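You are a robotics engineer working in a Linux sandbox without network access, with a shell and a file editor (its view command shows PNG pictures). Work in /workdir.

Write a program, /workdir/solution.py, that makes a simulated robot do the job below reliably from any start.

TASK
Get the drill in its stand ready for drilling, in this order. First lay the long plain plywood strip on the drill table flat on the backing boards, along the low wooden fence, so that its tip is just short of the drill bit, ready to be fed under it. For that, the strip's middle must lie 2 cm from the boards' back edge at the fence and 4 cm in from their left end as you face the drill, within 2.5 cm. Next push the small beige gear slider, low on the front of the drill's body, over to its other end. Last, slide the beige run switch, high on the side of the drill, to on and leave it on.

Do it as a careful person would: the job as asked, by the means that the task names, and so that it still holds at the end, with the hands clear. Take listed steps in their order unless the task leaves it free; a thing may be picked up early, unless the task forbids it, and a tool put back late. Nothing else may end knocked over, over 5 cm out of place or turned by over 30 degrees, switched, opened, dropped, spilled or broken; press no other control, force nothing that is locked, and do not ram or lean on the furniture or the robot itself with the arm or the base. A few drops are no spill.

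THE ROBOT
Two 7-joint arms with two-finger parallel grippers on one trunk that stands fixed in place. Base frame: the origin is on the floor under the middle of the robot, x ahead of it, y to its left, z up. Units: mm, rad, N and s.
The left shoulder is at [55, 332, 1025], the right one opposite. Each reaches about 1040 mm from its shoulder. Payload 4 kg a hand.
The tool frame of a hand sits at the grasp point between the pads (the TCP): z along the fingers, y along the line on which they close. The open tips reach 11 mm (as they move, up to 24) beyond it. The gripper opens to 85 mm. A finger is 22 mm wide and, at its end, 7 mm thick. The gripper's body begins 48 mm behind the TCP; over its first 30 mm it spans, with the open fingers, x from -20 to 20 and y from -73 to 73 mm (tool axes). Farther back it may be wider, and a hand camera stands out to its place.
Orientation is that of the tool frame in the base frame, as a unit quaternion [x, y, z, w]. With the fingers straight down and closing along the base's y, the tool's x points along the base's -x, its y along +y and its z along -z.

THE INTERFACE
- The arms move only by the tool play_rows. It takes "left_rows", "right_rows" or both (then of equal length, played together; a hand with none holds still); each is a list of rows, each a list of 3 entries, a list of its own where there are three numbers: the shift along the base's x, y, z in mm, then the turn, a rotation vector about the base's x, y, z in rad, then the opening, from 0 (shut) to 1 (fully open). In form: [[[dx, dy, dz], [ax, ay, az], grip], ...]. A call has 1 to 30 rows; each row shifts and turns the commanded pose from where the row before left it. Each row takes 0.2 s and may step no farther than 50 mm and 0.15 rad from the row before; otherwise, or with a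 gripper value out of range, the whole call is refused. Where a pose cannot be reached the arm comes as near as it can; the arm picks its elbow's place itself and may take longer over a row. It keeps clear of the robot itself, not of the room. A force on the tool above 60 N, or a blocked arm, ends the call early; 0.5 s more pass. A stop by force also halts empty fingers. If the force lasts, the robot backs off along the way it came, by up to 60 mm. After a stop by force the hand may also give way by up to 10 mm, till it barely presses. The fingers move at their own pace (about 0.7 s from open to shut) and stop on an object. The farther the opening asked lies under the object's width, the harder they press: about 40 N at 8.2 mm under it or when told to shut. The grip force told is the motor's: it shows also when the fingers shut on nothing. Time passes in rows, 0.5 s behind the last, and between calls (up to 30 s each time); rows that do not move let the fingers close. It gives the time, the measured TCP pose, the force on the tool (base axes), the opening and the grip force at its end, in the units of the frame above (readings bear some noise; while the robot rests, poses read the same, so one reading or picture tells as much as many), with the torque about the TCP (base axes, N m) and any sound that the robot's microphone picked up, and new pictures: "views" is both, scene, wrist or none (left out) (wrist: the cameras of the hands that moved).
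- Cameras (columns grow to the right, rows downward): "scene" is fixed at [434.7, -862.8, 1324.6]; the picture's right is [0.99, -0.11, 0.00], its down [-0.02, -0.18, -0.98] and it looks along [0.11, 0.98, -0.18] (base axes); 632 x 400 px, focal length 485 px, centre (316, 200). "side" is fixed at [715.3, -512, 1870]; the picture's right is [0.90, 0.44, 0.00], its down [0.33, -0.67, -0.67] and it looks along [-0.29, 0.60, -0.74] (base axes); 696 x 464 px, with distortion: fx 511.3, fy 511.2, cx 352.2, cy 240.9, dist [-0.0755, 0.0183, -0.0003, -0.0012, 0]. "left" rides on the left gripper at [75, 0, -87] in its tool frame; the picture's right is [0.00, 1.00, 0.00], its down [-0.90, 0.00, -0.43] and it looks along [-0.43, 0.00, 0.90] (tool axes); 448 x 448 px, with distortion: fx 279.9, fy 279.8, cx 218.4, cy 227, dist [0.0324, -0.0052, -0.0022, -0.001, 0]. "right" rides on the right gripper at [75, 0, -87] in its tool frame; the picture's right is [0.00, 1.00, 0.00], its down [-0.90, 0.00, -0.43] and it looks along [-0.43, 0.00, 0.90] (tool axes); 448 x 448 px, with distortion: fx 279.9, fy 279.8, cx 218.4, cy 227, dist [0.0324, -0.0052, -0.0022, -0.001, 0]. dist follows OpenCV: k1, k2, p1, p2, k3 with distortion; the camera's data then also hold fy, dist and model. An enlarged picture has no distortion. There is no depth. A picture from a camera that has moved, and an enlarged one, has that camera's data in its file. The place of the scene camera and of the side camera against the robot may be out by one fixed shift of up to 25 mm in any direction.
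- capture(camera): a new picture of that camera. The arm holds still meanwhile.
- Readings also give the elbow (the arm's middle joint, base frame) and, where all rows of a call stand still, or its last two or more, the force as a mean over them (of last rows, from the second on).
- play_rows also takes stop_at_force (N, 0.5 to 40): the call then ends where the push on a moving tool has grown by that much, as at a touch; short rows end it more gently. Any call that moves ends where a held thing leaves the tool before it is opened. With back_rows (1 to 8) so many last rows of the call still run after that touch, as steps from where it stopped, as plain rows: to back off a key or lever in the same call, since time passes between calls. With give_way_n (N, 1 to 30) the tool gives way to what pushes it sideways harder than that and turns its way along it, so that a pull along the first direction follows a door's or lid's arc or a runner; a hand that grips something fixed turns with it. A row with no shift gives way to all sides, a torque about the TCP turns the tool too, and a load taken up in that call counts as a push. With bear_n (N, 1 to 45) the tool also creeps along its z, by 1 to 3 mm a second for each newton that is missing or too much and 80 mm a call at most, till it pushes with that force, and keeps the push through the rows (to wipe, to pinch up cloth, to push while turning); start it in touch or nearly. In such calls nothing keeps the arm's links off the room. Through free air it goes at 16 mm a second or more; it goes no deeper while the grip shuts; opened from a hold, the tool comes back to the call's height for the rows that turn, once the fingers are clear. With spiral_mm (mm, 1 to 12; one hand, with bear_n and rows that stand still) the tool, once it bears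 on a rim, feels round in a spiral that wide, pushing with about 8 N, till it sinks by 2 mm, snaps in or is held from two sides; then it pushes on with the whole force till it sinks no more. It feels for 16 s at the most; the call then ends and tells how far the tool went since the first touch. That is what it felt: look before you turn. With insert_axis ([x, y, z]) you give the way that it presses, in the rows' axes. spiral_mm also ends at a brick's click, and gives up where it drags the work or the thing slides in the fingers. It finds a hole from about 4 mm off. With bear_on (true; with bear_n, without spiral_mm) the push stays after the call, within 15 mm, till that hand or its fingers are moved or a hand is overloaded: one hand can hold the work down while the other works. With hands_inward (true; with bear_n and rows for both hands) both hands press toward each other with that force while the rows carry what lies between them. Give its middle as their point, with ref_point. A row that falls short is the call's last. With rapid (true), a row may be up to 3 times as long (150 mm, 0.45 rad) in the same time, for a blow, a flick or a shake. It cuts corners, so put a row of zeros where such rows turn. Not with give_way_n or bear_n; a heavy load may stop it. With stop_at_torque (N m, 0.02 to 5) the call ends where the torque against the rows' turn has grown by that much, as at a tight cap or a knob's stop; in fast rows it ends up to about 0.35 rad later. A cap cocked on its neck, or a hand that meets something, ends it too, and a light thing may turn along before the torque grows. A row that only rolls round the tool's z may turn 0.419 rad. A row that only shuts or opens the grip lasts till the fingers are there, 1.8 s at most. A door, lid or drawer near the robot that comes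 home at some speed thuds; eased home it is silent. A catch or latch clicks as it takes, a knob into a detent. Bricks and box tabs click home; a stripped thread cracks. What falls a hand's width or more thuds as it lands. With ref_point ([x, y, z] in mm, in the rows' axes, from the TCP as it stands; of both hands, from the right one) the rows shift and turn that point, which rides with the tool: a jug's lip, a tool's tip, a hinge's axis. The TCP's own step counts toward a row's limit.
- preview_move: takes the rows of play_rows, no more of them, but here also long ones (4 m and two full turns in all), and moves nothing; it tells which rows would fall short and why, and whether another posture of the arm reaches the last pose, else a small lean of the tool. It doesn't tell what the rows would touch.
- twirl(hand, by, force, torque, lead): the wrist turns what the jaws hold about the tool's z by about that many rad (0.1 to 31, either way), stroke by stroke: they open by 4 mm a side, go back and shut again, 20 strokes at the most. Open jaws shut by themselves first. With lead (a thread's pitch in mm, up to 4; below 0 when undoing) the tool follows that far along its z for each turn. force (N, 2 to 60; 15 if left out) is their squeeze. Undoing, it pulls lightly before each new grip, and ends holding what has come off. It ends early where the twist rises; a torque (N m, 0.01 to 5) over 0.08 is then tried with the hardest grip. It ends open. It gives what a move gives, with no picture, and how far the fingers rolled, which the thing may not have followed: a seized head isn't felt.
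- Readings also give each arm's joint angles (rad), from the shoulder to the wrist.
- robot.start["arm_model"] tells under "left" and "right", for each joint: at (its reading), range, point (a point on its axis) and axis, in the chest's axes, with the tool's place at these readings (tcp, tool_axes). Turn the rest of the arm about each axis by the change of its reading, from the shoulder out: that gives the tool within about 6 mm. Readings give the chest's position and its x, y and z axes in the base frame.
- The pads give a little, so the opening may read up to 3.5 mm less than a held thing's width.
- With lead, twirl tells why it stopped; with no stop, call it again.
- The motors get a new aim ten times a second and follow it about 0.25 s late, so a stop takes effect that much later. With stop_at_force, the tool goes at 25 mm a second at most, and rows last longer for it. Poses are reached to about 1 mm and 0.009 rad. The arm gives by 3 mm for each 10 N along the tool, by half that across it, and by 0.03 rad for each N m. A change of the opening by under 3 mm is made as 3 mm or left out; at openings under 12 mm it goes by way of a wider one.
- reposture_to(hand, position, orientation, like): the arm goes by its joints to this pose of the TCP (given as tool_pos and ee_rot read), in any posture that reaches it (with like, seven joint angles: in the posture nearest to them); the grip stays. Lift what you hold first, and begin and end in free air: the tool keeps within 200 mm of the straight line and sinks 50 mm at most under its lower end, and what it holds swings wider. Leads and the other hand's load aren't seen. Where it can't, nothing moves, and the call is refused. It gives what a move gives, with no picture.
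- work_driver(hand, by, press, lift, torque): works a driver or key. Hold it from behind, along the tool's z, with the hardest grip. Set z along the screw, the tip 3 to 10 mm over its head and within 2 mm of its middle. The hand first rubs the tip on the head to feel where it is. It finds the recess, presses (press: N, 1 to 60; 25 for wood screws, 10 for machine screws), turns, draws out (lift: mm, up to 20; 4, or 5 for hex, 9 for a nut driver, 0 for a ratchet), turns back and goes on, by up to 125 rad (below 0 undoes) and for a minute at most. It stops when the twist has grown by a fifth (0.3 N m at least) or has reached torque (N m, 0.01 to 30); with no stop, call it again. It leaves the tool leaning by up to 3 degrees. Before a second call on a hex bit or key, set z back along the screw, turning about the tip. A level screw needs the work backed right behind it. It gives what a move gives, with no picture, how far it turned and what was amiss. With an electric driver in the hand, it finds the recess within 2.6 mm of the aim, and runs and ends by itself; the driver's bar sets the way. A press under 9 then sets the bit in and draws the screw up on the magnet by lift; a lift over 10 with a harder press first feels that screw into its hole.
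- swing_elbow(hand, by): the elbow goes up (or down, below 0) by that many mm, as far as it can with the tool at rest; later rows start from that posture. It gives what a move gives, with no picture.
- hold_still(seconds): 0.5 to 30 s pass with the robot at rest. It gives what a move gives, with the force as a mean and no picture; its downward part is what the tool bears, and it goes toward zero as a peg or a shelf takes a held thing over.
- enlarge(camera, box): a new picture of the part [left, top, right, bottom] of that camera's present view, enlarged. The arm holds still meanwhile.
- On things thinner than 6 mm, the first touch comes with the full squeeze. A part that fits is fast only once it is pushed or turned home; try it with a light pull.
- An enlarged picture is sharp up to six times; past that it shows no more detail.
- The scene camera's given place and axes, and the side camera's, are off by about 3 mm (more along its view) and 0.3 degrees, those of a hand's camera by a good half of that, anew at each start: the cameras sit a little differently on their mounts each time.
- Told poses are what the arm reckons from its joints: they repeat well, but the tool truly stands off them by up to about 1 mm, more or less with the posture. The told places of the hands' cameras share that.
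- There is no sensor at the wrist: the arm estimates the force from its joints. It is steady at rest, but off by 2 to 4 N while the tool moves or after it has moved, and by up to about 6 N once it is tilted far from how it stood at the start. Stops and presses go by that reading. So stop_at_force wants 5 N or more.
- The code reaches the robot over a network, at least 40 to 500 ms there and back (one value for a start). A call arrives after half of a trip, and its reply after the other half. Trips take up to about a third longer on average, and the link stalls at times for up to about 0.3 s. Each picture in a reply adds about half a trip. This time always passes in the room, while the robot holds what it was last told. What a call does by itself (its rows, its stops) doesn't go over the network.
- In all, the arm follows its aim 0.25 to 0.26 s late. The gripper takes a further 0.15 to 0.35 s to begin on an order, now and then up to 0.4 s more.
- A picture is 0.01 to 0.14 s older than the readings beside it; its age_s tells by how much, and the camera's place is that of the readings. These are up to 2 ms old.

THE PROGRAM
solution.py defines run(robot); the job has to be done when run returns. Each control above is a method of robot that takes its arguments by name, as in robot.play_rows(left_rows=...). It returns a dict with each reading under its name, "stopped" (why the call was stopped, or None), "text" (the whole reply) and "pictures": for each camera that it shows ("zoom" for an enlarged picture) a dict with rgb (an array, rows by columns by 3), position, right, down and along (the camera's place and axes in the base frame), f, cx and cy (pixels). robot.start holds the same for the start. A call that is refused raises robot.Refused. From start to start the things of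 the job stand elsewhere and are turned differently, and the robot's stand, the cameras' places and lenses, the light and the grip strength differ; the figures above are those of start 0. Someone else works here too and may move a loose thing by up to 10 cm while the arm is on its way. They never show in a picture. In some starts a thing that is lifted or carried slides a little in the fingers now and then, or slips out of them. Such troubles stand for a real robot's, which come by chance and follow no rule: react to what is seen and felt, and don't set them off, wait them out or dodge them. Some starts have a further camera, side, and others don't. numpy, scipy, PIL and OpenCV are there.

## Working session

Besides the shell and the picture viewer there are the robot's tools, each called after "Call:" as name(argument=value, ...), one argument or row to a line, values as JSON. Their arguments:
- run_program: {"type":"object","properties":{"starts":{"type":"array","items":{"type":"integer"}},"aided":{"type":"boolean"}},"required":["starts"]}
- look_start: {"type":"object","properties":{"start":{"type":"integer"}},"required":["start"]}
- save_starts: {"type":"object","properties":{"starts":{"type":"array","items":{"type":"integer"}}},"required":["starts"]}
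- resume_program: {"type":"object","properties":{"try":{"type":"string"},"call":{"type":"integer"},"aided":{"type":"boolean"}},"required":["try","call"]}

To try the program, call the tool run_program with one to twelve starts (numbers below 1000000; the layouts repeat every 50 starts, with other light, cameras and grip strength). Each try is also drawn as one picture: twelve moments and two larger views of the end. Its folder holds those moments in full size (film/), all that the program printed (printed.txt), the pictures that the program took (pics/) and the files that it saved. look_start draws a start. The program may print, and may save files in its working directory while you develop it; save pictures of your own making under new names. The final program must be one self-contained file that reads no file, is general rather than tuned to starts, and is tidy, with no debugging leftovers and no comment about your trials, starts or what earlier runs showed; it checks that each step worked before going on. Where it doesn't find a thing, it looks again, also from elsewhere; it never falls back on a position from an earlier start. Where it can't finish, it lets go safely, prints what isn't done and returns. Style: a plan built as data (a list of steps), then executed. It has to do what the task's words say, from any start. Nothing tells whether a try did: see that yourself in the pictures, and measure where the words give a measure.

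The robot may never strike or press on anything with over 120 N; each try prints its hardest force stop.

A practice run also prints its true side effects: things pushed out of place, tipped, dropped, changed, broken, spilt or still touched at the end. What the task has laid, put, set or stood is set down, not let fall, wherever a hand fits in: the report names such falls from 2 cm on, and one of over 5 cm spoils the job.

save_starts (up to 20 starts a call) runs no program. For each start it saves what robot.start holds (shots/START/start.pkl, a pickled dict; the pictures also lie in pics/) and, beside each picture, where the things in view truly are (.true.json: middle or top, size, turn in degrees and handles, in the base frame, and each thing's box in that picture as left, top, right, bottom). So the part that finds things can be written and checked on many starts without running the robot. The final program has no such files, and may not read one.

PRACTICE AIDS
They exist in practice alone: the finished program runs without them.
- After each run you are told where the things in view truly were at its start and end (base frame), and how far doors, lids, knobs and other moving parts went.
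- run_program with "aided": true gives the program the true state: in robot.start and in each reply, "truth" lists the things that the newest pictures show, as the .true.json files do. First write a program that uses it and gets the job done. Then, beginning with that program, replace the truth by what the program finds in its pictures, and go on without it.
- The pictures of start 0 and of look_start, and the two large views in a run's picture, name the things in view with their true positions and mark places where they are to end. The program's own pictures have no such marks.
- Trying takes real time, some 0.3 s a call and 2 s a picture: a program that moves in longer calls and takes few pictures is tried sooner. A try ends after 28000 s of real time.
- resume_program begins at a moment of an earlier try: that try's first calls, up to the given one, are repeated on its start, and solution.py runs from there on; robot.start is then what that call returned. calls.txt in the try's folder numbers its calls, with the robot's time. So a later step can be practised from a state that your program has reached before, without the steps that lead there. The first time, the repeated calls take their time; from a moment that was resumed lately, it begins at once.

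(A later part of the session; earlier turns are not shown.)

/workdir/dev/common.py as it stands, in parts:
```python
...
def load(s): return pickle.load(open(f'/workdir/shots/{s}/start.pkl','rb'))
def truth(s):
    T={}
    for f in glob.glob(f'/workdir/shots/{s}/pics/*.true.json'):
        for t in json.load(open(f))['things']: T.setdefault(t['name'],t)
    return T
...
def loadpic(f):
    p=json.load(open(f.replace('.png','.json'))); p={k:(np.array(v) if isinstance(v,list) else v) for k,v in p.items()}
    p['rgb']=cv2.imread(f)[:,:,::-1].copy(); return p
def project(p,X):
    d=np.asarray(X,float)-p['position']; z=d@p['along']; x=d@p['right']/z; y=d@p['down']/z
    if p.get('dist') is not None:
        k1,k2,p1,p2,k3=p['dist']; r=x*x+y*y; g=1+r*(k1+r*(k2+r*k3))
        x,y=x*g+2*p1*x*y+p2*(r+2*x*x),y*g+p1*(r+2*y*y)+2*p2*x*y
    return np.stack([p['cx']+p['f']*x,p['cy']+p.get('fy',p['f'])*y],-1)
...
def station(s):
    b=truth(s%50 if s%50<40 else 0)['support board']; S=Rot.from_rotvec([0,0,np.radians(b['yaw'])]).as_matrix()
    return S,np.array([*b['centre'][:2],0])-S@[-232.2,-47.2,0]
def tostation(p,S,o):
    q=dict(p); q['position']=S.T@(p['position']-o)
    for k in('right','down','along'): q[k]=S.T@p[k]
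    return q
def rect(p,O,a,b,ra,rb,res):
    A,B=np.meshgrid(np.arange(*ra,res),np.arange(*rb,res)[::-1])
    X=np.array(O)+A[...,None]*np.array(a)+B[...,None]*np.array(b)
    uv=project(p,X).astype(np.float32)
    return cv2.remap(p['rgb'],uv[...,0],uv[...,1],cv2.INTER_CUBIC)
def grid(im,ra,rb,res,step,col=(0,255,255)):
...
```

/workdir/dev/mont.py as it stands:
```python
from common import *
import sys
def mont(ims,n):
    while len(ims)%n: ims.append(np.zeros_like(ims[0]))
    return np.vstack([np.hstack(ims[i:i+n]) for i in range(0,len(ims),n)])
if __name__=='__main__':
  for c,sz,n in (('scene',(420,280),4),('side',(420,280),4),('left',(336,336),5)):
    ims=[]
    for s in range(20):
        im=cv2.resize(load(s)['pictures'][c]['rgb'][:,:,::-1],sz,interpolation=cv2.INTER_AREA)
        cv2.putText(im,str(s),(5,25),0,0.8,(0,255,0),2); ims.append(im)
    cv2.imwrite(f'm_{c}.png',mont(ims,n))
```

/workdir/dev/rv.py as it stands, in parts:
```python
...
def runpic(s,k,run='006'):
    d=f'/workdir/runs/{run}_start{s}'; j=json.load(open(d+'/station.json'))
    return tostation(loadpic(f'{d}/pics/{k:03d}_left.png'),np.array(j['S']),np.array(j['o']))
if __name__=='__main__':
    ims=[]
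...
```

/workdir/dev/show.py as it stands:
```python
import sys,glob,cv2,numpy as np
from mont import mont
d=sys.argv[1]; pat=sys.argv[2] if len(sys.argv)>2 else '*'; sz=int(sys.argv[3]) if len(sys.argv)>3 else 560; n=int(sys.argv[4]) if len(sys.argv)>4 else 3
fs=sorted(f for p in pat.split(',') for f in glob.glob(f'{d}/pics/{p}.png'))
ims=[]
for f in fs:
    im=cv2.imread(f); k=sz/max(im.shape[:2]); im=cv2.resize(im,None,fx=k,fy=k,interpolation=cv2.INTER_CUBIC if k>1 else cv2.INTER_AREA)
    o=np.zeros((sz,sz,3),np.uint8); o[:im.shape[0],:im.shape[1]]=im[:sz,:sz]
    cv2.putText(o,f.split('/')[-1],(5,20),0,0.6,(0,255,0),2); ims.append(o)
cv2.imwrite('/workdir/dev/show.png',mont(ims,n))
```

View /workdir/dev/a.png

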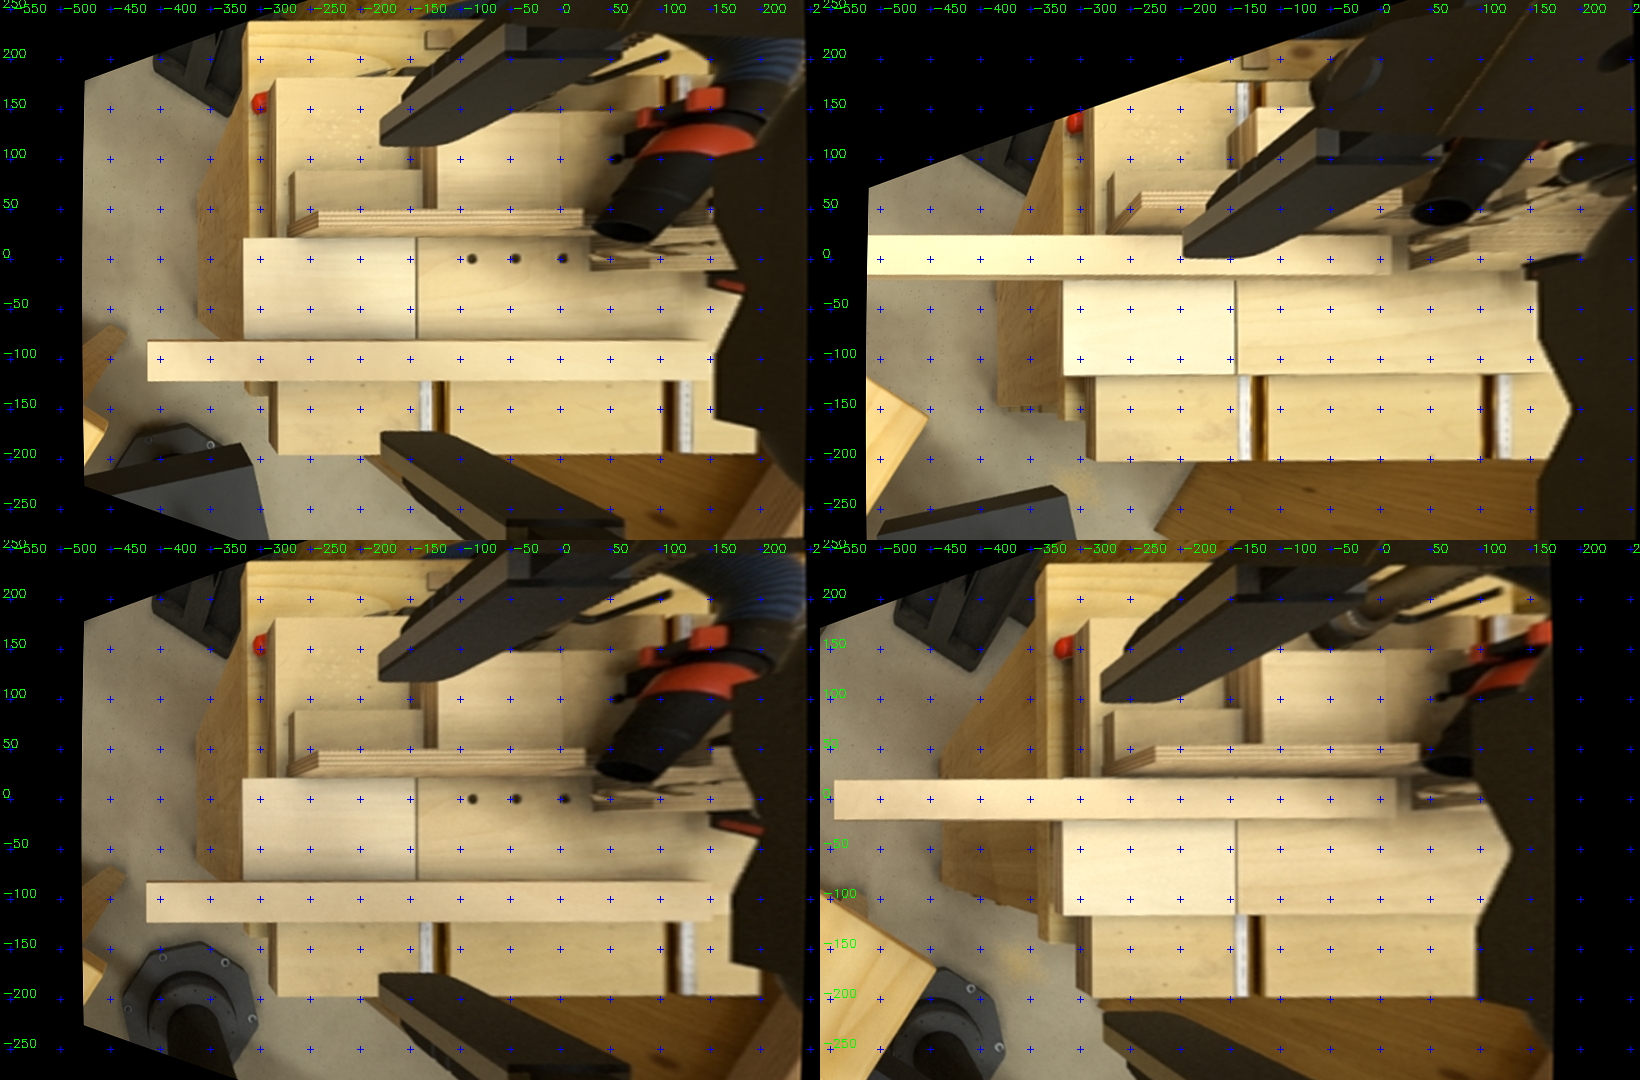

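View /workdir/dev/b.png

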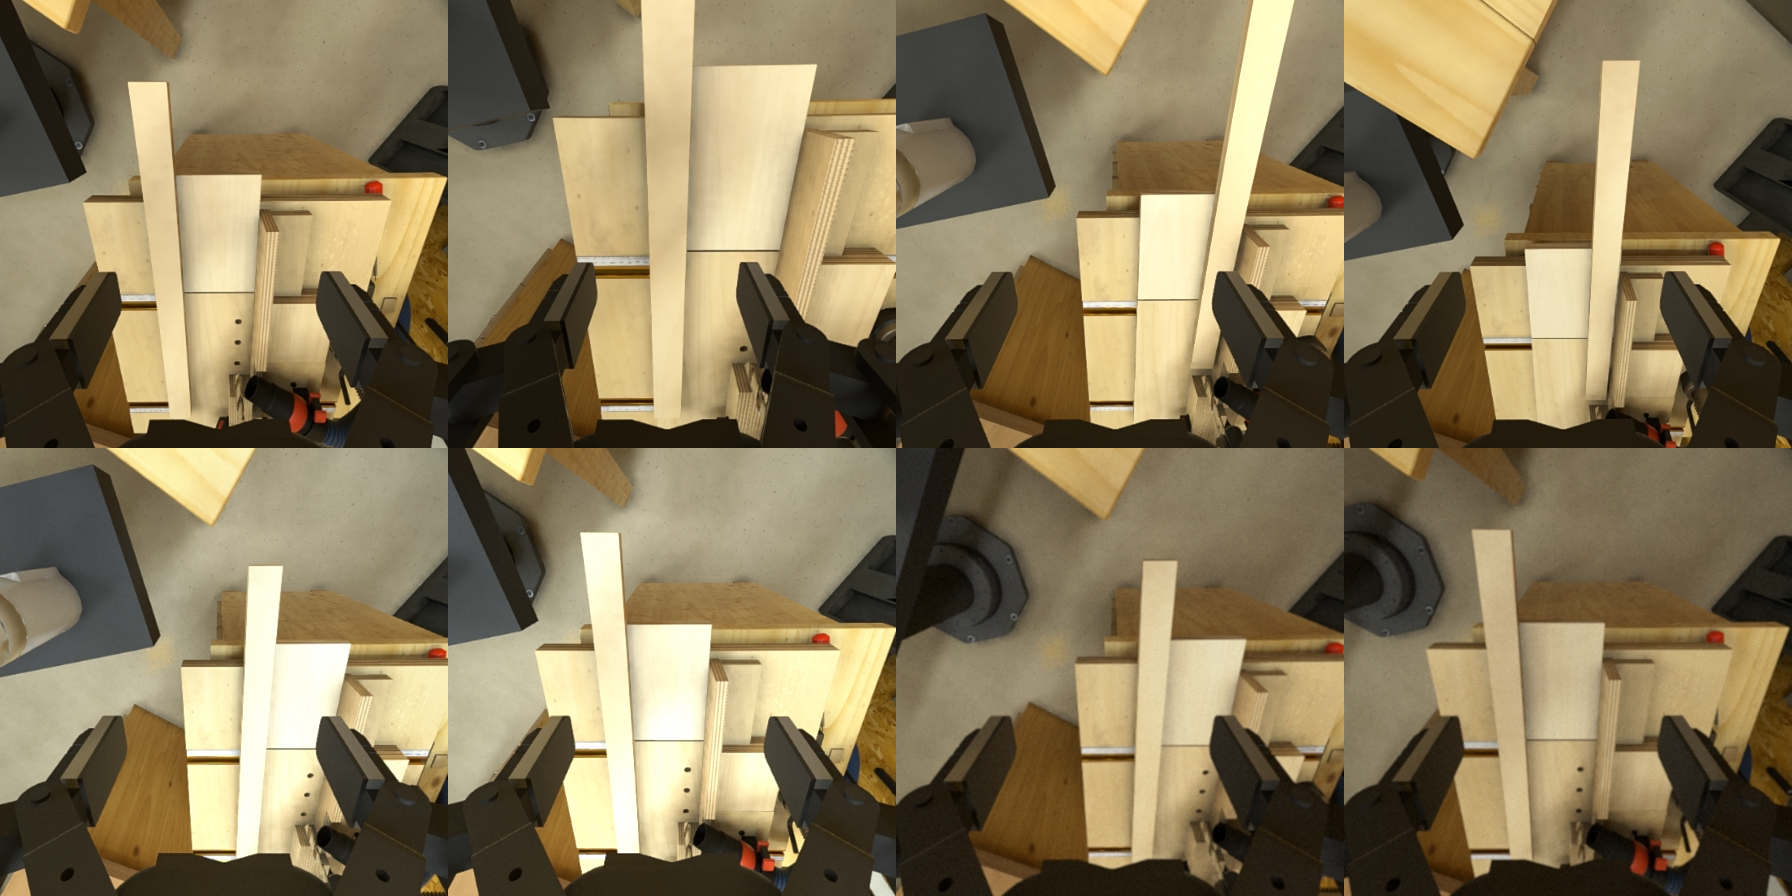

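```bash
cd /workdir/dev; cat man2.py; cat ../runs/005_start0/calls.txt | cut -c1-260 | head -70; python -c "
from common import *
m=load(0)['arm_model']['left']; print(np.round(m['range'],2)); print(np.round(m['point'])); print(np.round(m['axis'],2)); print(m['tcp'])
for s in range(40):
    T=truth(s); print(s,[ (k,T[k].get('state'),T[k]['centre'][2]) for k in T if 'slider' in k or 'switch' in k]) if s<3 else None
print(list(truth(0)))
"
```

```text
from man import *
n1=np.array([0.437,-0.899,0]); n2=np.array([-0.899,-0.437,0]); Z=np.array([0,0,1.])
def dirn(n,side,swing,tilt):
    a,b=np.radians([swing,tilt]); return -(n*np.cos(a)+side*np.sin(a))*np.cos(b)-Z*np.sin(b)
A={s:(Arm(load(s)),)+station(s) for s in (0,8,12,1)}
def best(s,tip,z,x):
    arm,S,o=A[s]; R=S@frame(z,x); out=[]
    for q in sols(arm,o+S@(tip-z*24),R,24):
        if q[1]<-0.3: continue
        el=arm.fk(q)[2][3]
        if el[2]<1180: continue
        q2=arm.ik(o+S@(tip-z*130),R,q)
        if q2 is None: continue
        out.append((min(margin(arm,q).min(),margin(arm,q2).min(),abs(q[5])+.1,abs(q2[5])+.1),q))
    return max(out,key=lambda t:t[0]) if out else (0,np.zeros(7))
for name,tip,n,side in (('gear',n1*39+Z*1075,n1,n2),('sw',n2*33+Z*1237+n1*5,n2,n1)):
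  for swing in ((5,15,25) if name=='gear' else (0,15)):
    for tilt in ((0,10) if name=='gear' else (0,15,30)):
      for xs in (1,-1):
        r=[best(s,tip,dirn(n,side,swing,tilt),xs*Z) for s in A]
        print(name,swing,tilt,'cam up' if xs>0 else 'cam dn',[round(float(m),2) for m,q in r], r[1][1].round(1), r[3][1].round(1))
1 13.7 s reposture_to
2 18.0 s reposture_to
3 18.3 s capture
4 20.3 s play_rows
5 21.3 s play_rows
6 22.7 s play_rows
7 26.8 s play_rows
8 27.9 s play_rows
9 28.8 s play_rows
10 29.8 s play_rows
11 30.8 s play_rows
12 31.8 s play_rows
13 32.9 s play_rows
14 33.9 s play_rows
15 34.9 s play_rows
16 36.0 s play_rows
17 37.0 s play_rows
18 38.1 s play_rows
19 39.1 s play_rows
20 40.1 s play_rows
21 41.8 s play_rows
22 43.7 s play_rows
23 50.2 s reposture_to
24 50.4 s capture
25 51.9 s play_rows
26 55.5 s play_rows
27 56.5 s play_rows
28 57.5 s play_rows
29 58.5 s play_rows
30 59.5 s play_rows
31 60.5 s play_rows
32 61.7 s play_rows
33 62.7 s play_rows
34 63.7 s play_rows
35 64.8 s play_rows
36 65.8 s play_rows
37 66.9 s play_rows
38 68.4 s play_rows
[[-3.05  3.05]
 [-2.2   2.2 ]
 [-3.05  3.05]
 [ 0.03  2.53]
 [-3.05  3.05]
 [-2.04  2.04]
 [-3.05  3.05]]
[[  60.  330. -128.]
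 [  55.  332.    0.]
 [ 102.  443.  173.]
 [ 150.  547.  350.]
 [ 297.  406.  394.]
 [ 374.  336.  414.]
 [ 374.  335.  247.]]
[[ 0.    0.   -1.  ]
 [-0.9   0.44  0.  ]
 [ 0.25  0.51  0.82]
 [ 0.64  0.55 -0.53]
 [ 0.73 -0.66  0.19]
 [ 0.67  0.74  0.  ]
 [ 0.   -0.   -1.  ]]
[373.6, 335.3, 104.7]
0 [('gear slider', None, 1091.0)]
1 [('gear slider', None, 1091.0), ('drill run switch', None, 1236.0)]
2 [('gear slider', None, 1091.0), ('drill run switch', None, 1236.0)]
['plywood strip', 'support board', 'gear slider', 'electric drill', 'orange clamp lever', 'chuck sleeve', 'drill chuck', 'clear case lid']
```

```bash
cd /workdir/dev; cat > prof.py <<'E'
from common import *
import os
def allpics():
    out=[]
    for s in (1,2,3,4,5,6,7,8,9,11,12,13):
        d=f'/workdir/runs/006_start{s}'; j=json.load(open(d+'/station.json'))
        fs=sorted(glob.glob(d+'/pics/*_left.png'))
        for i,f in enumerate(fs):
            p=tostation(loadpic(f),np.array(j['S']),np.array(j['o'])); p['s']=s; p['i']=i if i<len(fs)-2 else i-len(fs); out.append(p)
    return out
if __name__=='__main__':
    P=allpics()
    from mont import mont
    ims=[]
    for i,z in((1,825),(2,825),(-2,825),(2,843)):
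        ra=(-340,220); rb=(-230,210); res=0.7
        A=np.median([rect(p,[0,0,z],[1,0,0],[0,1,0],ra,rb,res) for p in P if p['i']==i],0).astype(np.uint8)
        ims.append(grid(A,ra,rb,res,50))
    cv2.imwrite('a.png',mont(ims,2))
    def edge(name,axis,c,span,z,sign,w=5):
        res=[]
        for i in (0,1,2,3,-2,-1):
            r=[]
            for p in P:
                if p['i']!=i: continue
                t=np.arange(c-w,c+w+.01,.25); s_=np.linspace(*span,30); T,S_=np.meshgrid(t,s_)
                X=np.stack([T,S_,0*T+z] if axis=='u' else [S_,T,0*T+z],-1); uv=project(p,X).astype(np.float32)
                if uv.min()<0 or uv.max()>447: continue
                g=cv2.remap(p['rgb'].astype(np.float32),uv[...,0],uv[...,1],cv2.INTER_CUBIC).mean(2)
                if g.max(1).min()<60: continue
                d=sign*np.gradient(g.mean(0)); k=d.argmax()
                m=(d>d[k]*.5)&(abs(t-t[k])<3); r.append((t[m]*d[m]).sum()/d[m].sum())
            res.append('%7.1f(%.1f,%2d)'%(np.median(r),np.std(r),len(r)) if r else '      -        ')
        print('%-14s'%name,*res)
    edge('front L','v',-202,(-275,-200),825,1,8)
    edge('front R','v',-202,(20,100),825,1,8)
    edge('left F','u',-281,(-195,-135),825,1,8)
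    edge('left B','u',-281,(100,170),825,1,8)
    edge('right F','u',200,(-195,-135),825,-1,15)
    edge('ruler L out','u',-138,(-195,-135),825,1)
    edge('ruler L in','u',-127,(-195,-135),825,-1,6)
    edge('slot L in','u',-108,(-195,-135),825,1,8)
    edge('slot R in','u',112,(-195,-135),825,-1,8)
    edge('slot R out','u',128,(-195,-135),825,1,8)
    edge('board left','u',-317.7,(-70,10),843,1)
    edge('board back','v',21.3,(-312,-275),843,-1)
    edge('board front','v',-115.7,(-312,-290),843,1)
    edge('seam -','u',-147,(-70,-30),843,-1)
    edge('seam +','u',-145,(-70,-30),843,1)
    edge('fence end','u',-266,(25,35),893,1,8)
    edge('fence top f','v',22,(-250,-180),893,1,8)
    edge('fence top b','v',38,(-250,-180),893,-1,8)
E
python prof.py
```

```text
front L         -205.2(1.6,10)  -205.4(1.9,12)  -205.3(2.1,12)  -205.7(1.6,12)  -205.6(1.8,12)  -205.8(2.2,12)
front R         -205.5(1.2, 5)  -204.4(2.4,12)  -204.8(2.2,12)  -205.1(1.7,12)  -204.9(2.2,12)  -203.1(2.1, 7)
left F          -277.4(1.9,10)  -277.5(1.3,12)  -277.2(1.4,12)  -277.3(1.4,12)  -277.8(1.3,12)  -278.0(1.5,12)
left B          -278.9(2.0,10)       -          -278.3(1.3,12)       -               -          -279.1(1.5,12)
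right F          205.1(5.1, 4)   213.3(7.6, 5)   189.2(6.4, 5)   192.8(5.3, 3)   213.1(6.0, 5)       -        
ruler L out        nan(nan,11)     nan(nan,12)       -             nan(nan,12)     nan(nan,12)     nan(nan,12)
ruler L in      -129.7(1.5,10)  -125.5(4.2,12)       -          -127.9(3.5,12)  -129.3(3.6,12)  -129.2(4.2,12)
slot L in       -101.2(1.0,11)  -101.4(1.2,12)       -          -101.8(0.6, 4)  -102.6(1.5,12)  -101.4(1.0,12)
slot R in          nan(nan, 5)   118.6(2.6,12)   118.8(2.3,12)   118.8(4.3,12)   118.8(3.8,12)   114.4(4.4, 5)
slot R out       134.7(6.2, 5)   134.5(5.5,12)   133.5(5.1,12)   133.7(4.5,12)   134.6(5.3,12)   124.6(3.2, 2)
board left      -318.1(1.9,10)  -318.2(1.3,12)  -317.7(1.4,12)  -317.9(1.6,12)  -318.5(1.4,12)  -318.3(1.3,12)
board back        20.6(2.2,10)    21.1(2.6,12)    21.4(2.1,12)    20.6(2.2,12)    21.5(2.2,12)    21.1(2.4,12)
board front     -113.6(3.2,10)  -116.5(2.1,12)  -118.4(2.5,12)  -118.7(1.2,12)  -117.0(1.9,12)  -116.5(2.1,12)
seam -          -147.4(2.0,10)  -148.3(1.7,12)  -147.7(1.8,12)  -147.0(1.2,12)  -148.4(1.7,12)  -148.2(1.9,12)
seam +          -144.0(2.0,10)  -144.6(1.7,12)  -144.3(1.7,12)  -144.5(1.1,12)  -145.3(1.6,12)  -144.6(1.9,12)
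fence end       -267.5(1.8,10)  -268.1(1.1,12)  -267.7(1.3,12)  -269.5(1.7,12)  -268.3(1.3,12)  -268.6(1.5,12)
fence top f       26.1(3.7,10)    27.5(2.3, 9)    29.2(3.0,12)    26.4(2.7,12)    27.1(1.2, 9)    26.8(3.3,12)
fence top b       33.5(2.8,10)    32.8(3.2,12)    32.5(2.0,12)    32.3(1.2,12)    32.2(2.6,12)    36.1(2.6,12)/workdir/dev/prof.py:32: RuntimeWarning: invalid value encountered in scalar divide
  m=(d>d[k]*.5)&(abs(t-t[k])<3); r.append((t[m]*d[m]).sum()/d[m].sum())
```

View /workdir/dev/a.png

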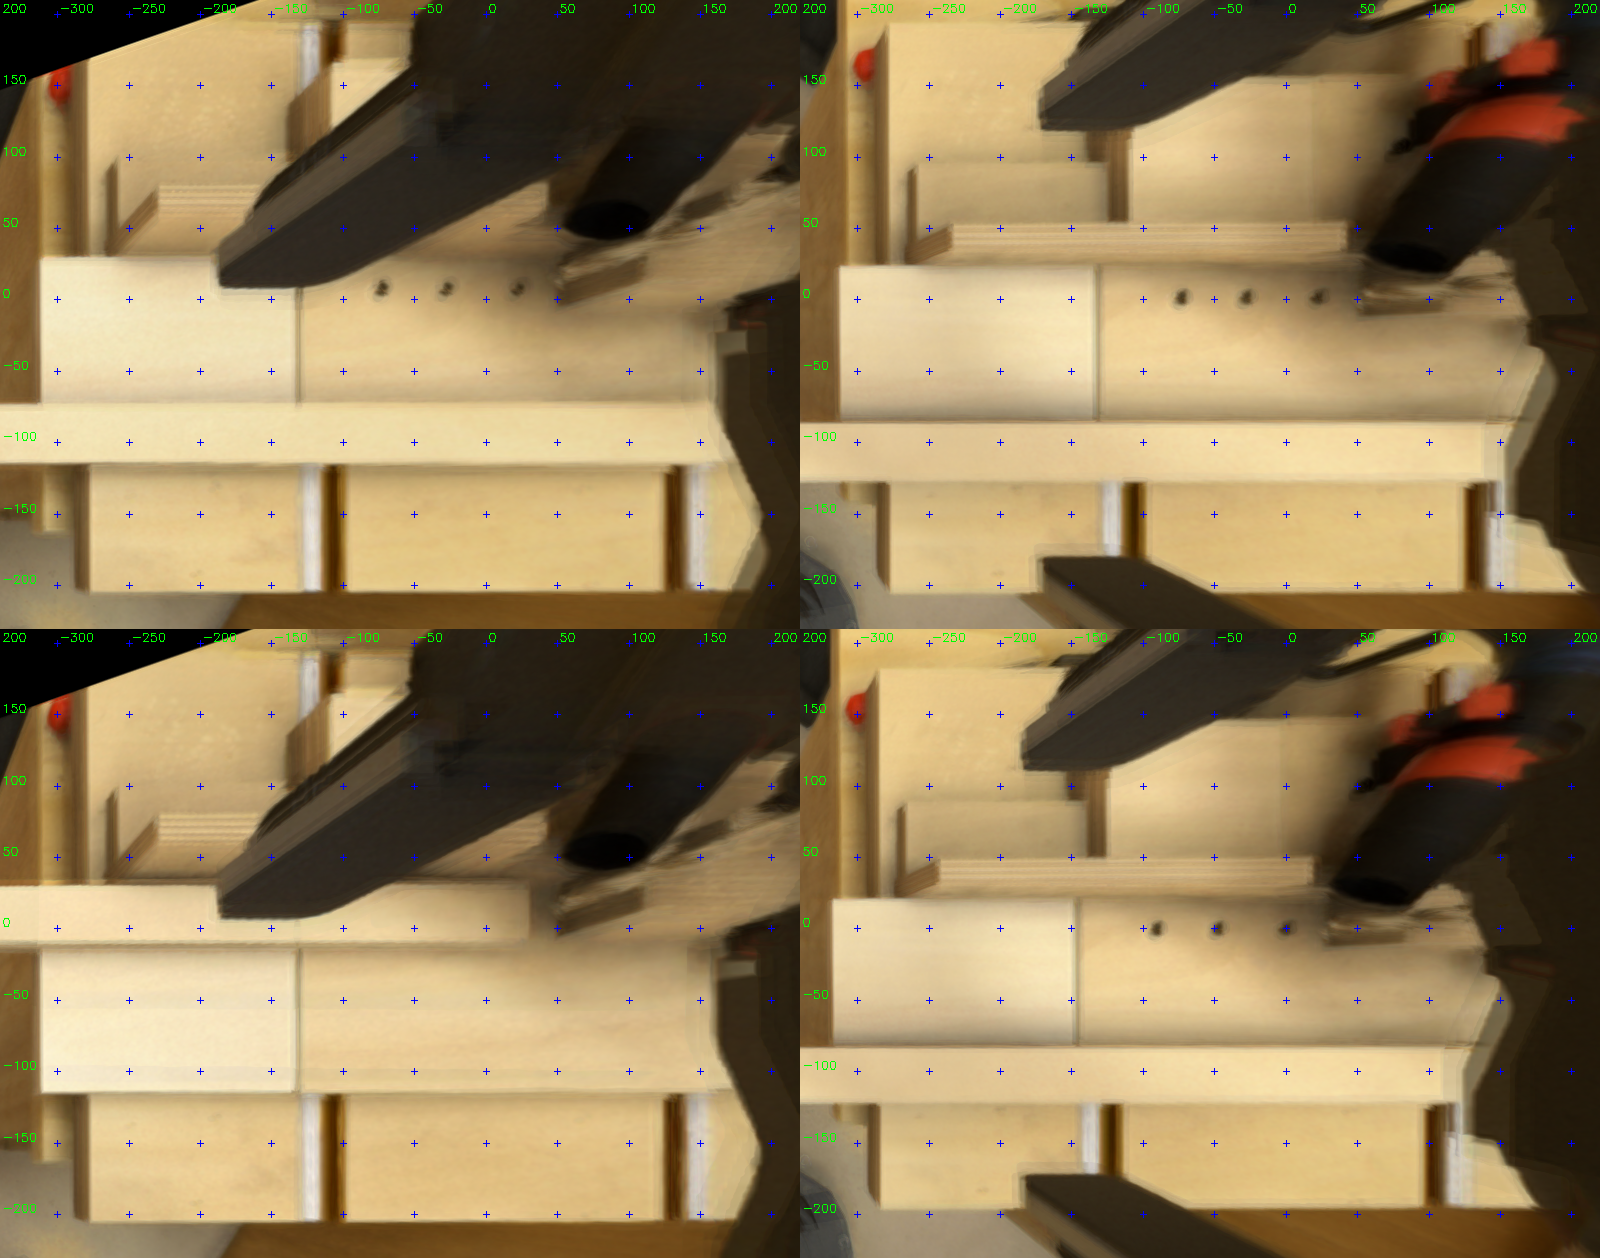

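```bash
cd /workdir/dev; cat > prof2.py <<'E'
from prof import *
from mont import mont
P=allpics()
ims=[]
ra=(-440,320); rb=(-280,260); res=1.0
for grp in ((0,3,4,6,14,17,19),(1,7,18),(2,5,26,32),(8,9,10,11,15,16)):
    A=np.median([rect(tostation(load(s)['pictures']['left'],*station(s)),[0,0,825],[1,0,0],[0,1,0],ra,rb,res) for s in grp],0).astype(np.uint8)
    ims.append(grid(A,ra,rb,res,50))
cv2.imwrite('a.png',mont(ims,2))
for i in (1,2,-2):
  for c in (-115,138):
    t=np.arange(c-24,c+25,2.); pr=[]
    for p in P:
        if p['i']!=i: continue
        T,S_=np.meshgrid(t,np.linspace(-185,-140,30)); uv=project(p,np.stack([T,S_,0*T+825],-1)).astype(np.float32)
        g=cv2.remap(p['rgb'].astype(np.float32),uv[...,0],uv[...,1],cv2.INTER_CUBIC).mean((0,2)); pr.append(g/g.max())
    print(i,' '.join('%d:%d'%(a,100*b) for a,b in zip(t,np.median(pr,0))))
E
python prof2.py
```

```text
1 -139:83 -137:82 -135:81 -133:80 -131:80 -129:81 -127:88 -125:98 -123:98 -121:97 -119:96 -117:85 -115:55 -113:37 -111:28 -109:18 -107:17 -105:17 -103:27 -101:39 -99:52 -97:73 -95:82 -93:85 -91:85
1 114:84 116:85 118:84 120:84 122:78 124:59 126:37 128:20 130:19 132:16 134:22 136:27 138:38 140:53 142:74 144:92 146:94 148:95 150:93 152:92 154:87 156:85 158:86 160:84 162:85
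2 -139:80 -137:79 -135:79 -133:79 -131:78 -129:78 -127:87 -125:95 -123:96 -121:97 -119:96 -117:87 -115:58 -113:40 -111:30 -109:22 -107:18 -105:18 -103:29 -101:43 -99:50 -97:76 -95:90 -93:90 -91:91
2 114:88 116:89 118:89 120:87 122:79 124:60 126:35 128:19 130:15 132:18 134:24 136:28 138:39 140:54 142:73 144:83 146:89 148:82 150:88 152:85 154:86 156:85 158:78 160:74 162:72
-2 -139:82 -137:81 -135:80 -133:80 -131:81 -129:80 -127:94 -125:99 -123:99 -121:97 -119:93 -117:77 -115:50 -113:35 -111:25 -109:19 -107:16 -105:17 -103:35 -101:41 -99:53 -97:75 -95:83 -93:83 -91:83
-2 114:85 116:85 118:83 120:82 122:76 124:54 126:32 128:20 130:20 132:21 134:20 136:30 138:43 140:50 142:73 144:92 146:96 148:98 150:96 152:93 154:90 156:88 158:87 160:87 162:85
```

View /workdir/dev/a.png

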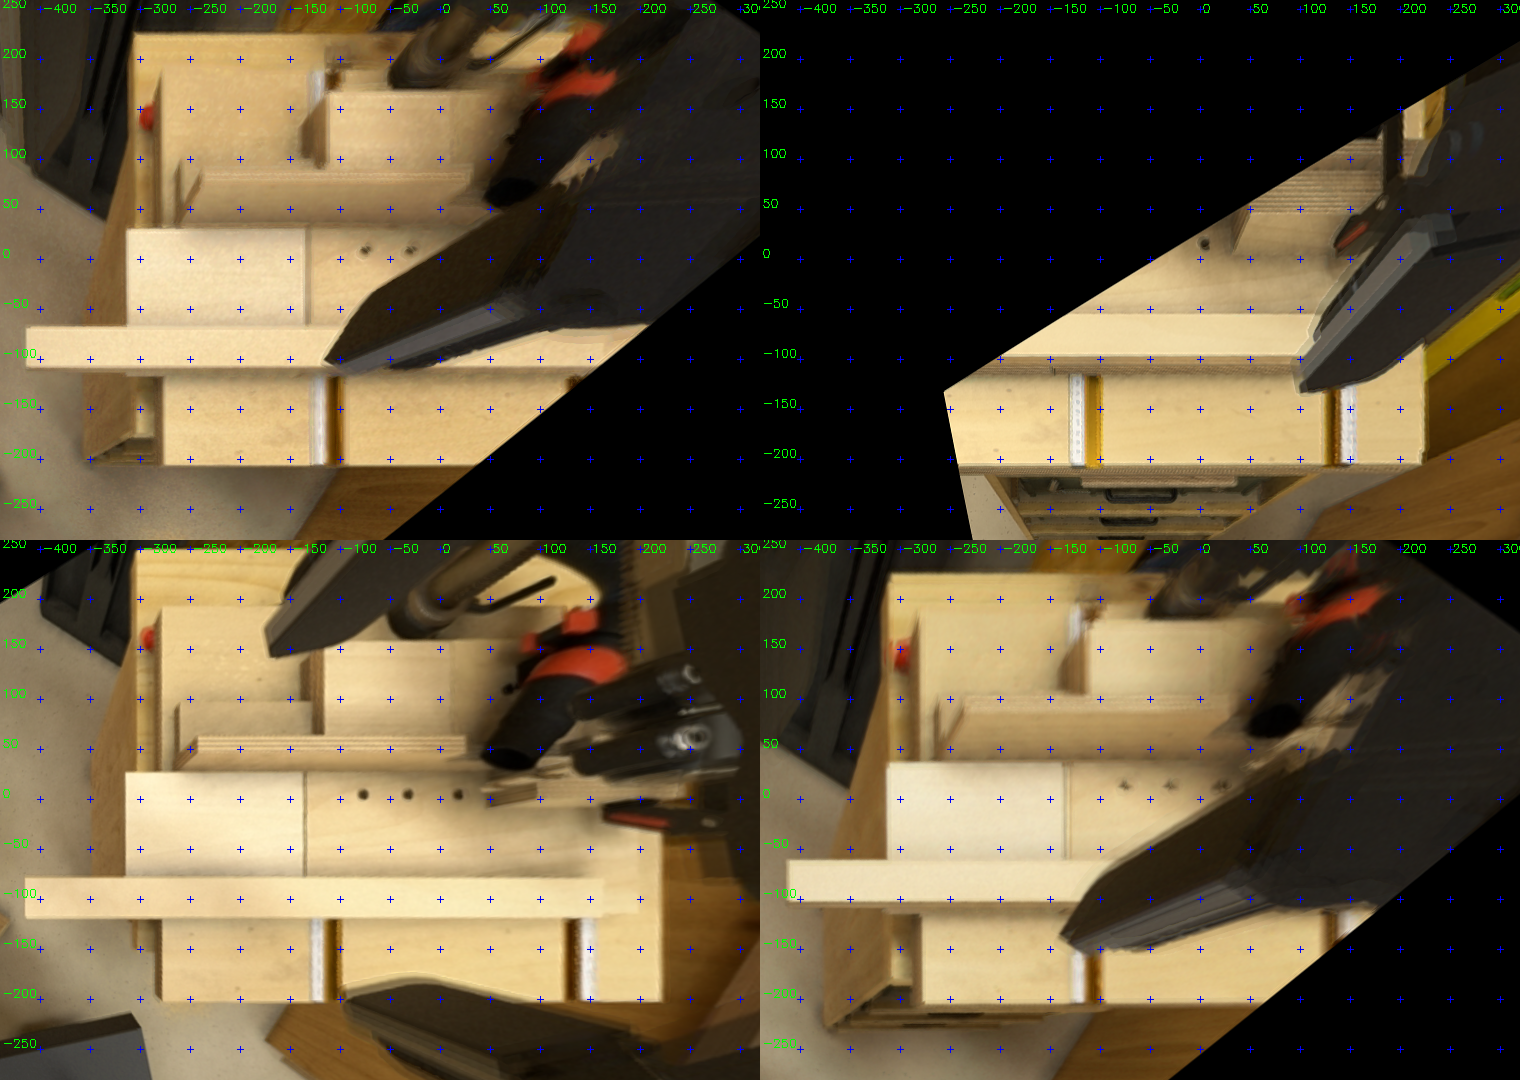

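```bash
cd /workdir/dev; ls ../runs/005_start0/pics | grep png | tr '\n' ' '; python show.py ../runs/005_start0 '004_*,007_*,026_*,030_*,046_*,012_*' 560 3; cut -c1-170 ../runs/005_start0/printed.txt | grep -v '>' | head -60
```

```text
000_left.png 000_right.png 000_scene.png 000_side.png 004_left.png 007_left.png 008_left.png 008_scene.png 009_left.png 012_left.png 013_left.png 014_left.png 015_left.png 016_left.png 017_left.png 019_left.png 020_left.png 021_left.png 022_left.png 023_left.png 026_left.png 030_left.png 031_left.png 031_scene.png 032_left.png 034_left.png 036_left.png 037_left.png 038_left.png 039_left.png 040_left.png 042_left.png 043_left.png 044_left.png 046_left.png 046_scene.png like [-0.07  0.27  0.02  1.37 -0.01  1.5  -2.06]
repost [-330  -60 1100] err [ 0.  -0.6 -0.3] 0.004 None [-0.073, 0.265, 0.016, 1.375, -0.009, 1.501, -2.058] F [ 0.1 -0.8 -0.2] w 85.3 t 13.7
lead [-10.77292399  23.48077702   8.86550727]
like [ 1.3   1.04  0.6   1.08  0.98  1.44 -1.97]
repost [  49.1 -164.2 1080.7] err [-0.2 -0.3 -0.7] 0.004 None [1.306, 1.044, 0.602, 1.084, 0.974, 1.438, -1.969] F [-0.2  0.6 -0.6] w 85.3 t 18.0
go [  49.1 -164.2 1080.7] err [0.2 0.7 1. ] 0.004 None [1.304, 1.042, 0.6, 1.079, 0.974, 1.44, -1.962] F [-0.9  0.5 -0.4] w 0.0 t 20.3
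go [  38.6  -69.4 1071.1] err [-0.2  0.1  0.4] 0.002 None [1.175, 1.044, 0.628, 1.133, 1.019, 1.272, -1.997] F [-0.1  0.2 -1.4] w 0.0 t 22.7
go [  28.6  -48.7 1071.1] err [ 0.4 -0.8  0.5] 0.002 None [1.154, 1.03, 0.639, 1.171, 1.037, 1.227, -2.016] F [-1.  -0.2 -1.4] w 0.0 t 26.8
touch at f 31.36090048652692
go [  29.6  -50.9 1071.6] err [-0.3 -0.3 -0.5] 0.001 None [1.155, 1.03, 0.639, 1.173, 1.037, 1.229, -2.016] F [-1.2 -0.  -1.7] w 0.0 t 27.9
go [  29.3  -51.2 1074.1] err [-0.3 -0.1 -0.9] 0.001 None [1.155, 1.026, 0.639, 1.171, 1.037, 1.229, -2.012] F [-0.5  0.3 -1.7] w 0.0 t 28.8
[('gear slider', 0.2)] f 32.990966390619626
go [  29.3  -51.2 1077.1] err [-0.3 -0.1  0.7] 0.003 None [1.155, 1.019, 0.641, 1.168, 1.037, 1.232, -2.004] F [-1.2  0.4 -3.1] w 0.0 t 29.8
[('gear slider', 4.7)] f 32.990966390619626
go [  29.3  -51.2 1080.1] err [ 0.3  0.5 -0.6] 0.004 None [1.154, 1.019, 0.641, 1.164, 1.037, 1.232, -1.998] F [-0.8  1.1 -1.1] w 0.0 t 30.8
[('gear slider', 6.6)] f 32.69783047270049
go [  29.3  -51.2 1083.1] err [0.3 0.5 0.8] 0.003 None [1.154, 1.012, 0.641, 1.161, 1.037, 1.234, -1.991] F [ 0.1  0.4 -3.1] w 0.0 t 31.8
[('gear slider', 10.8)] f 32.69783047270049
go [  29.3  -51.2 1086.1] err [-0.6 -0.2 -0.6] 0.003 None [1.155, 1.009, 0.642, 1.164, 1.037, 1.236, -1.99] F [-0.3  1.  -3.7] w 0.0 t 32.9
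[('gear slider', 12.4)] f 32.922932000941735
go [  29.3  -51.2 1089.1] err [ 0.1 -0.7  0.7] 0.0 None [1.155, 1.004, 0.641, 1.157, 1.037, 1.239, -1.981] F [-1.2  2.1 -2.9] w 0.0 t 33.9
[('gear slider', 16.7)] f 33.693448578545336
go [  29.3  -51.2 1092.1] err [0.2 0.8 0. ] 0.0 None [1.154, 1.002, 0.642, 1.155, 1.038, 1.237, -1.976] F [-0.4 -0.1 -1.2] w 0.0 t 34.9
[('gear slider', 21.9)] f 32.33780009704304
go [  29.3  -51.2 1095.1] err [ 0.2 -1.  -0.1] 0.0 None [1.157, 0.997, 0.642, 1.154, 1.037, 1.241, -1.97] F [-1.1  0.3 -1.2] w 0.0 t 36.0
[('gear slider', 22.0)] f 33.96786600113576
go [  29.3  -51.2 1098.1] err [ 0.4 -0.4 -3.1] 0.006 None [1.154, 0.997, 0.641, 1.152, 1.037, 1.241, -1.965] F [-0.8 -1.9 -1.4] w 0.0 t 37.0
[('gear slider', 22.0)] f 33.487065545632795
go [  29.3  -51.2 1101.1] err [ 0.3 -0.4 -5.6] 0.009 None [1.154, 0.99, 0.639, 1.152, 1.031, 1.241, -1.957] F [  0.5  -1.6 -14.2] w 0.0 t 38.1
[('gear slider', 22.0)] f 33.53866130386094
go [  29.3  -51.2 1104.1] err [ 0.4 -0.4 -7.8] 0.026 None [1.152, 0.977, 0.637, 1.143, 1.007, 1.237, -1.937] F [  6.6   2.6 -17. ] w 0.0 t 39.1
[('gear slider', 22.0)] f 33.57267849869986
go [  29.8  -51.6 1091.3] err [0.1 0.1 4.8] 0.012 None [1.152, 0.984, 0.639, 1.143, 1.016, 1.241, -1.946] F [  2.2  -0.5 -14.2] w 0.0 t 40.1
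go [  49.1 -164.2 1080.7] err [-0.7  1.7 11.8] 0.027 None [1.307, 1.026, 0.614, 1.079, 0.97, 1.436, -1.944] F [-0.9  0.3 -1.4] w 0.0 t 41.8
[('gear slider', 22.0)]
go [ -51.6 -192.5 1192.5] err [-1.1 -0.5  0.1] 0.005 None [1.496, 0.7, 0.677, 1.424, 1.066, 1.463, -1.96] F [-0.6  1.1 -1.3] w 0.0 t 43.7
like [ 0.36 -0.11  0.36  1.76 -0.87  0.62 -2.09]
repost [-140.4  -74.9 1287.7] err [-0.  -0.1 -0.3] 0.0 None [0.372, -0.113, 0.365, 1.758, -0.867, 0.62, -2.094] F [ 0.8 -1.1  0.7] w 0.0 t 50.2
go [ -64.3  -37.9 1241.2] err [ 0.1 -0.2 -0.5] 0.003 None [0.401, 0.094, 0.347, 1.712, -1.11, 0.508, -1.899] F [ 0.7 -1.5 -0.1] w 0.0 t 51.9
go [ -43.6  -27.9 1241.2] err [-7.7 -4.   0.2] 0.0 stopped in row 13 (left hand): the force on the tool changed by as much as was asked; the commanded pose now lies on th
touch at l 33.62385147681853
go [ -52.6  -32.5 1241.4] err [-0.3  0.8 -0.2] 0.0 None [0.403, 0.122, 0.344, 1.681, -1.112, 0.506, -1.909] F [ 0.8 -0.2 -0.1] w 0.0 t 56.5
go [ -54.3  -29.  1241.2] err [ 0.3 -0.5  0.3] 0.002 None [0.398, 0.126, 0.346, 1.677, -1.115, 0.513, -1.904] F [ 1.4 -1.5  0.2] w 0.0 t 57.5
[('gear slider', 22.0), ('drill run switch', 0.0)] l 35.001638249467995 f -3.995922116459908
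go [ -55.6  -26.3 1241.2] err [ 1.3 -1.8  0.4] 0.004 None [0.391, 0.129, 0.346, 1.674, -1.124, 0.525, -1.895] F [ 2.5 -4.2 -0.2] w 0.0 t 58.5
[('gear slider', 22.0), ('drill run switch', 0.4)] l 34.713062059306836 f -5.453622182478996
go [ -56.9  -23.6 1241.2] err [-2.   2.2 -0.7] 0.005 None [0.375, 0.134, 0.351, 1.67, -1.138, 0.536, -1.876] F [ 1.5 -0.8  0.2] w 0.0 t 59.5
[('gear slider', 22.0), ('drill run switch', 9.4)] l 35.92874238133804 f -13.474062167581204
go [ -58.2  -20.9 1241.2] err [0.5 0.1 0.4] 0.002 None [0.377, 0.136, 0.351, 1.665, -1.133, 0.538, -1.885] F [ 0.8 -1.2  0.2] w 0.0 t 60.5
[('gear slider', 22.0), ('drill run switch', 9.4)] l 34.54021663693626 f -13.49392059484941
go [ -59.5  -18.2 1241.2] err [ 0.3 -0.1  0. ] 0.001 None [0.368, 0.14, 0.353, 1.663, -1.143, 0.545, -1.871] F [ 1.  -2.2  0.3] w 0.0 t 61.7
[('gear slider', 22.0), ('drill run switch', 11.6)] l 34.85435091406308 f -16.339006473330734
go [ -60.8  -15.5 1241.2] err [-0.3  0.   0.1] 0.001 None [0.363, 0.141, 0.356, 1.66, -1.145, 0.553, -1.868] F [0.7 0.1 0.1] w 0.0 t 62.7
[('gear slider', 22.0), ('drill run switch', 15.9)] l 35.39244678749156 f -19.749365828442677
go [ -62.1  -12.8 1241.2] err [ 0.8 -1.8  0. ] 0.002 None [0.358, 0.143, 0.356, 1.658, -1.148, 0.56, -1.862] F [ 0.6 -1.2 -0.2] w 0.0 t 63.7
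[('gear slider', 22.0), ('drill run switch', 16.0)] l 35.10273066539097 f -20.62421385444199
go [ -63.4  -10.2 1241.2] err [ 1.8 -4.   0.1] 0.01 None [0.349, 0.148, 0.358, 1.653, -1.157, 0.579, -1.852] F [ 0.8 -7.8 -0.5] w 0.0 t 64.8
[('gear slider', 22.0), ('drill run switch', 16.0)] l 35.18948355039748 f -21.155470136233617
go [ -64.8   -7.5 1241.2] err [ 2.6 -6.3  0.1] 0.017 None [0.335, 0.155, 0.358, 1.644, -1.169, 0.607, -1.833] F [  1.5 -15.7  -0.2] w 0.0 t 65.8
[('gear slider', 22.0), ('drill run switch', 16.0)] l 35.465040904927356 f -21.806356565931218
```

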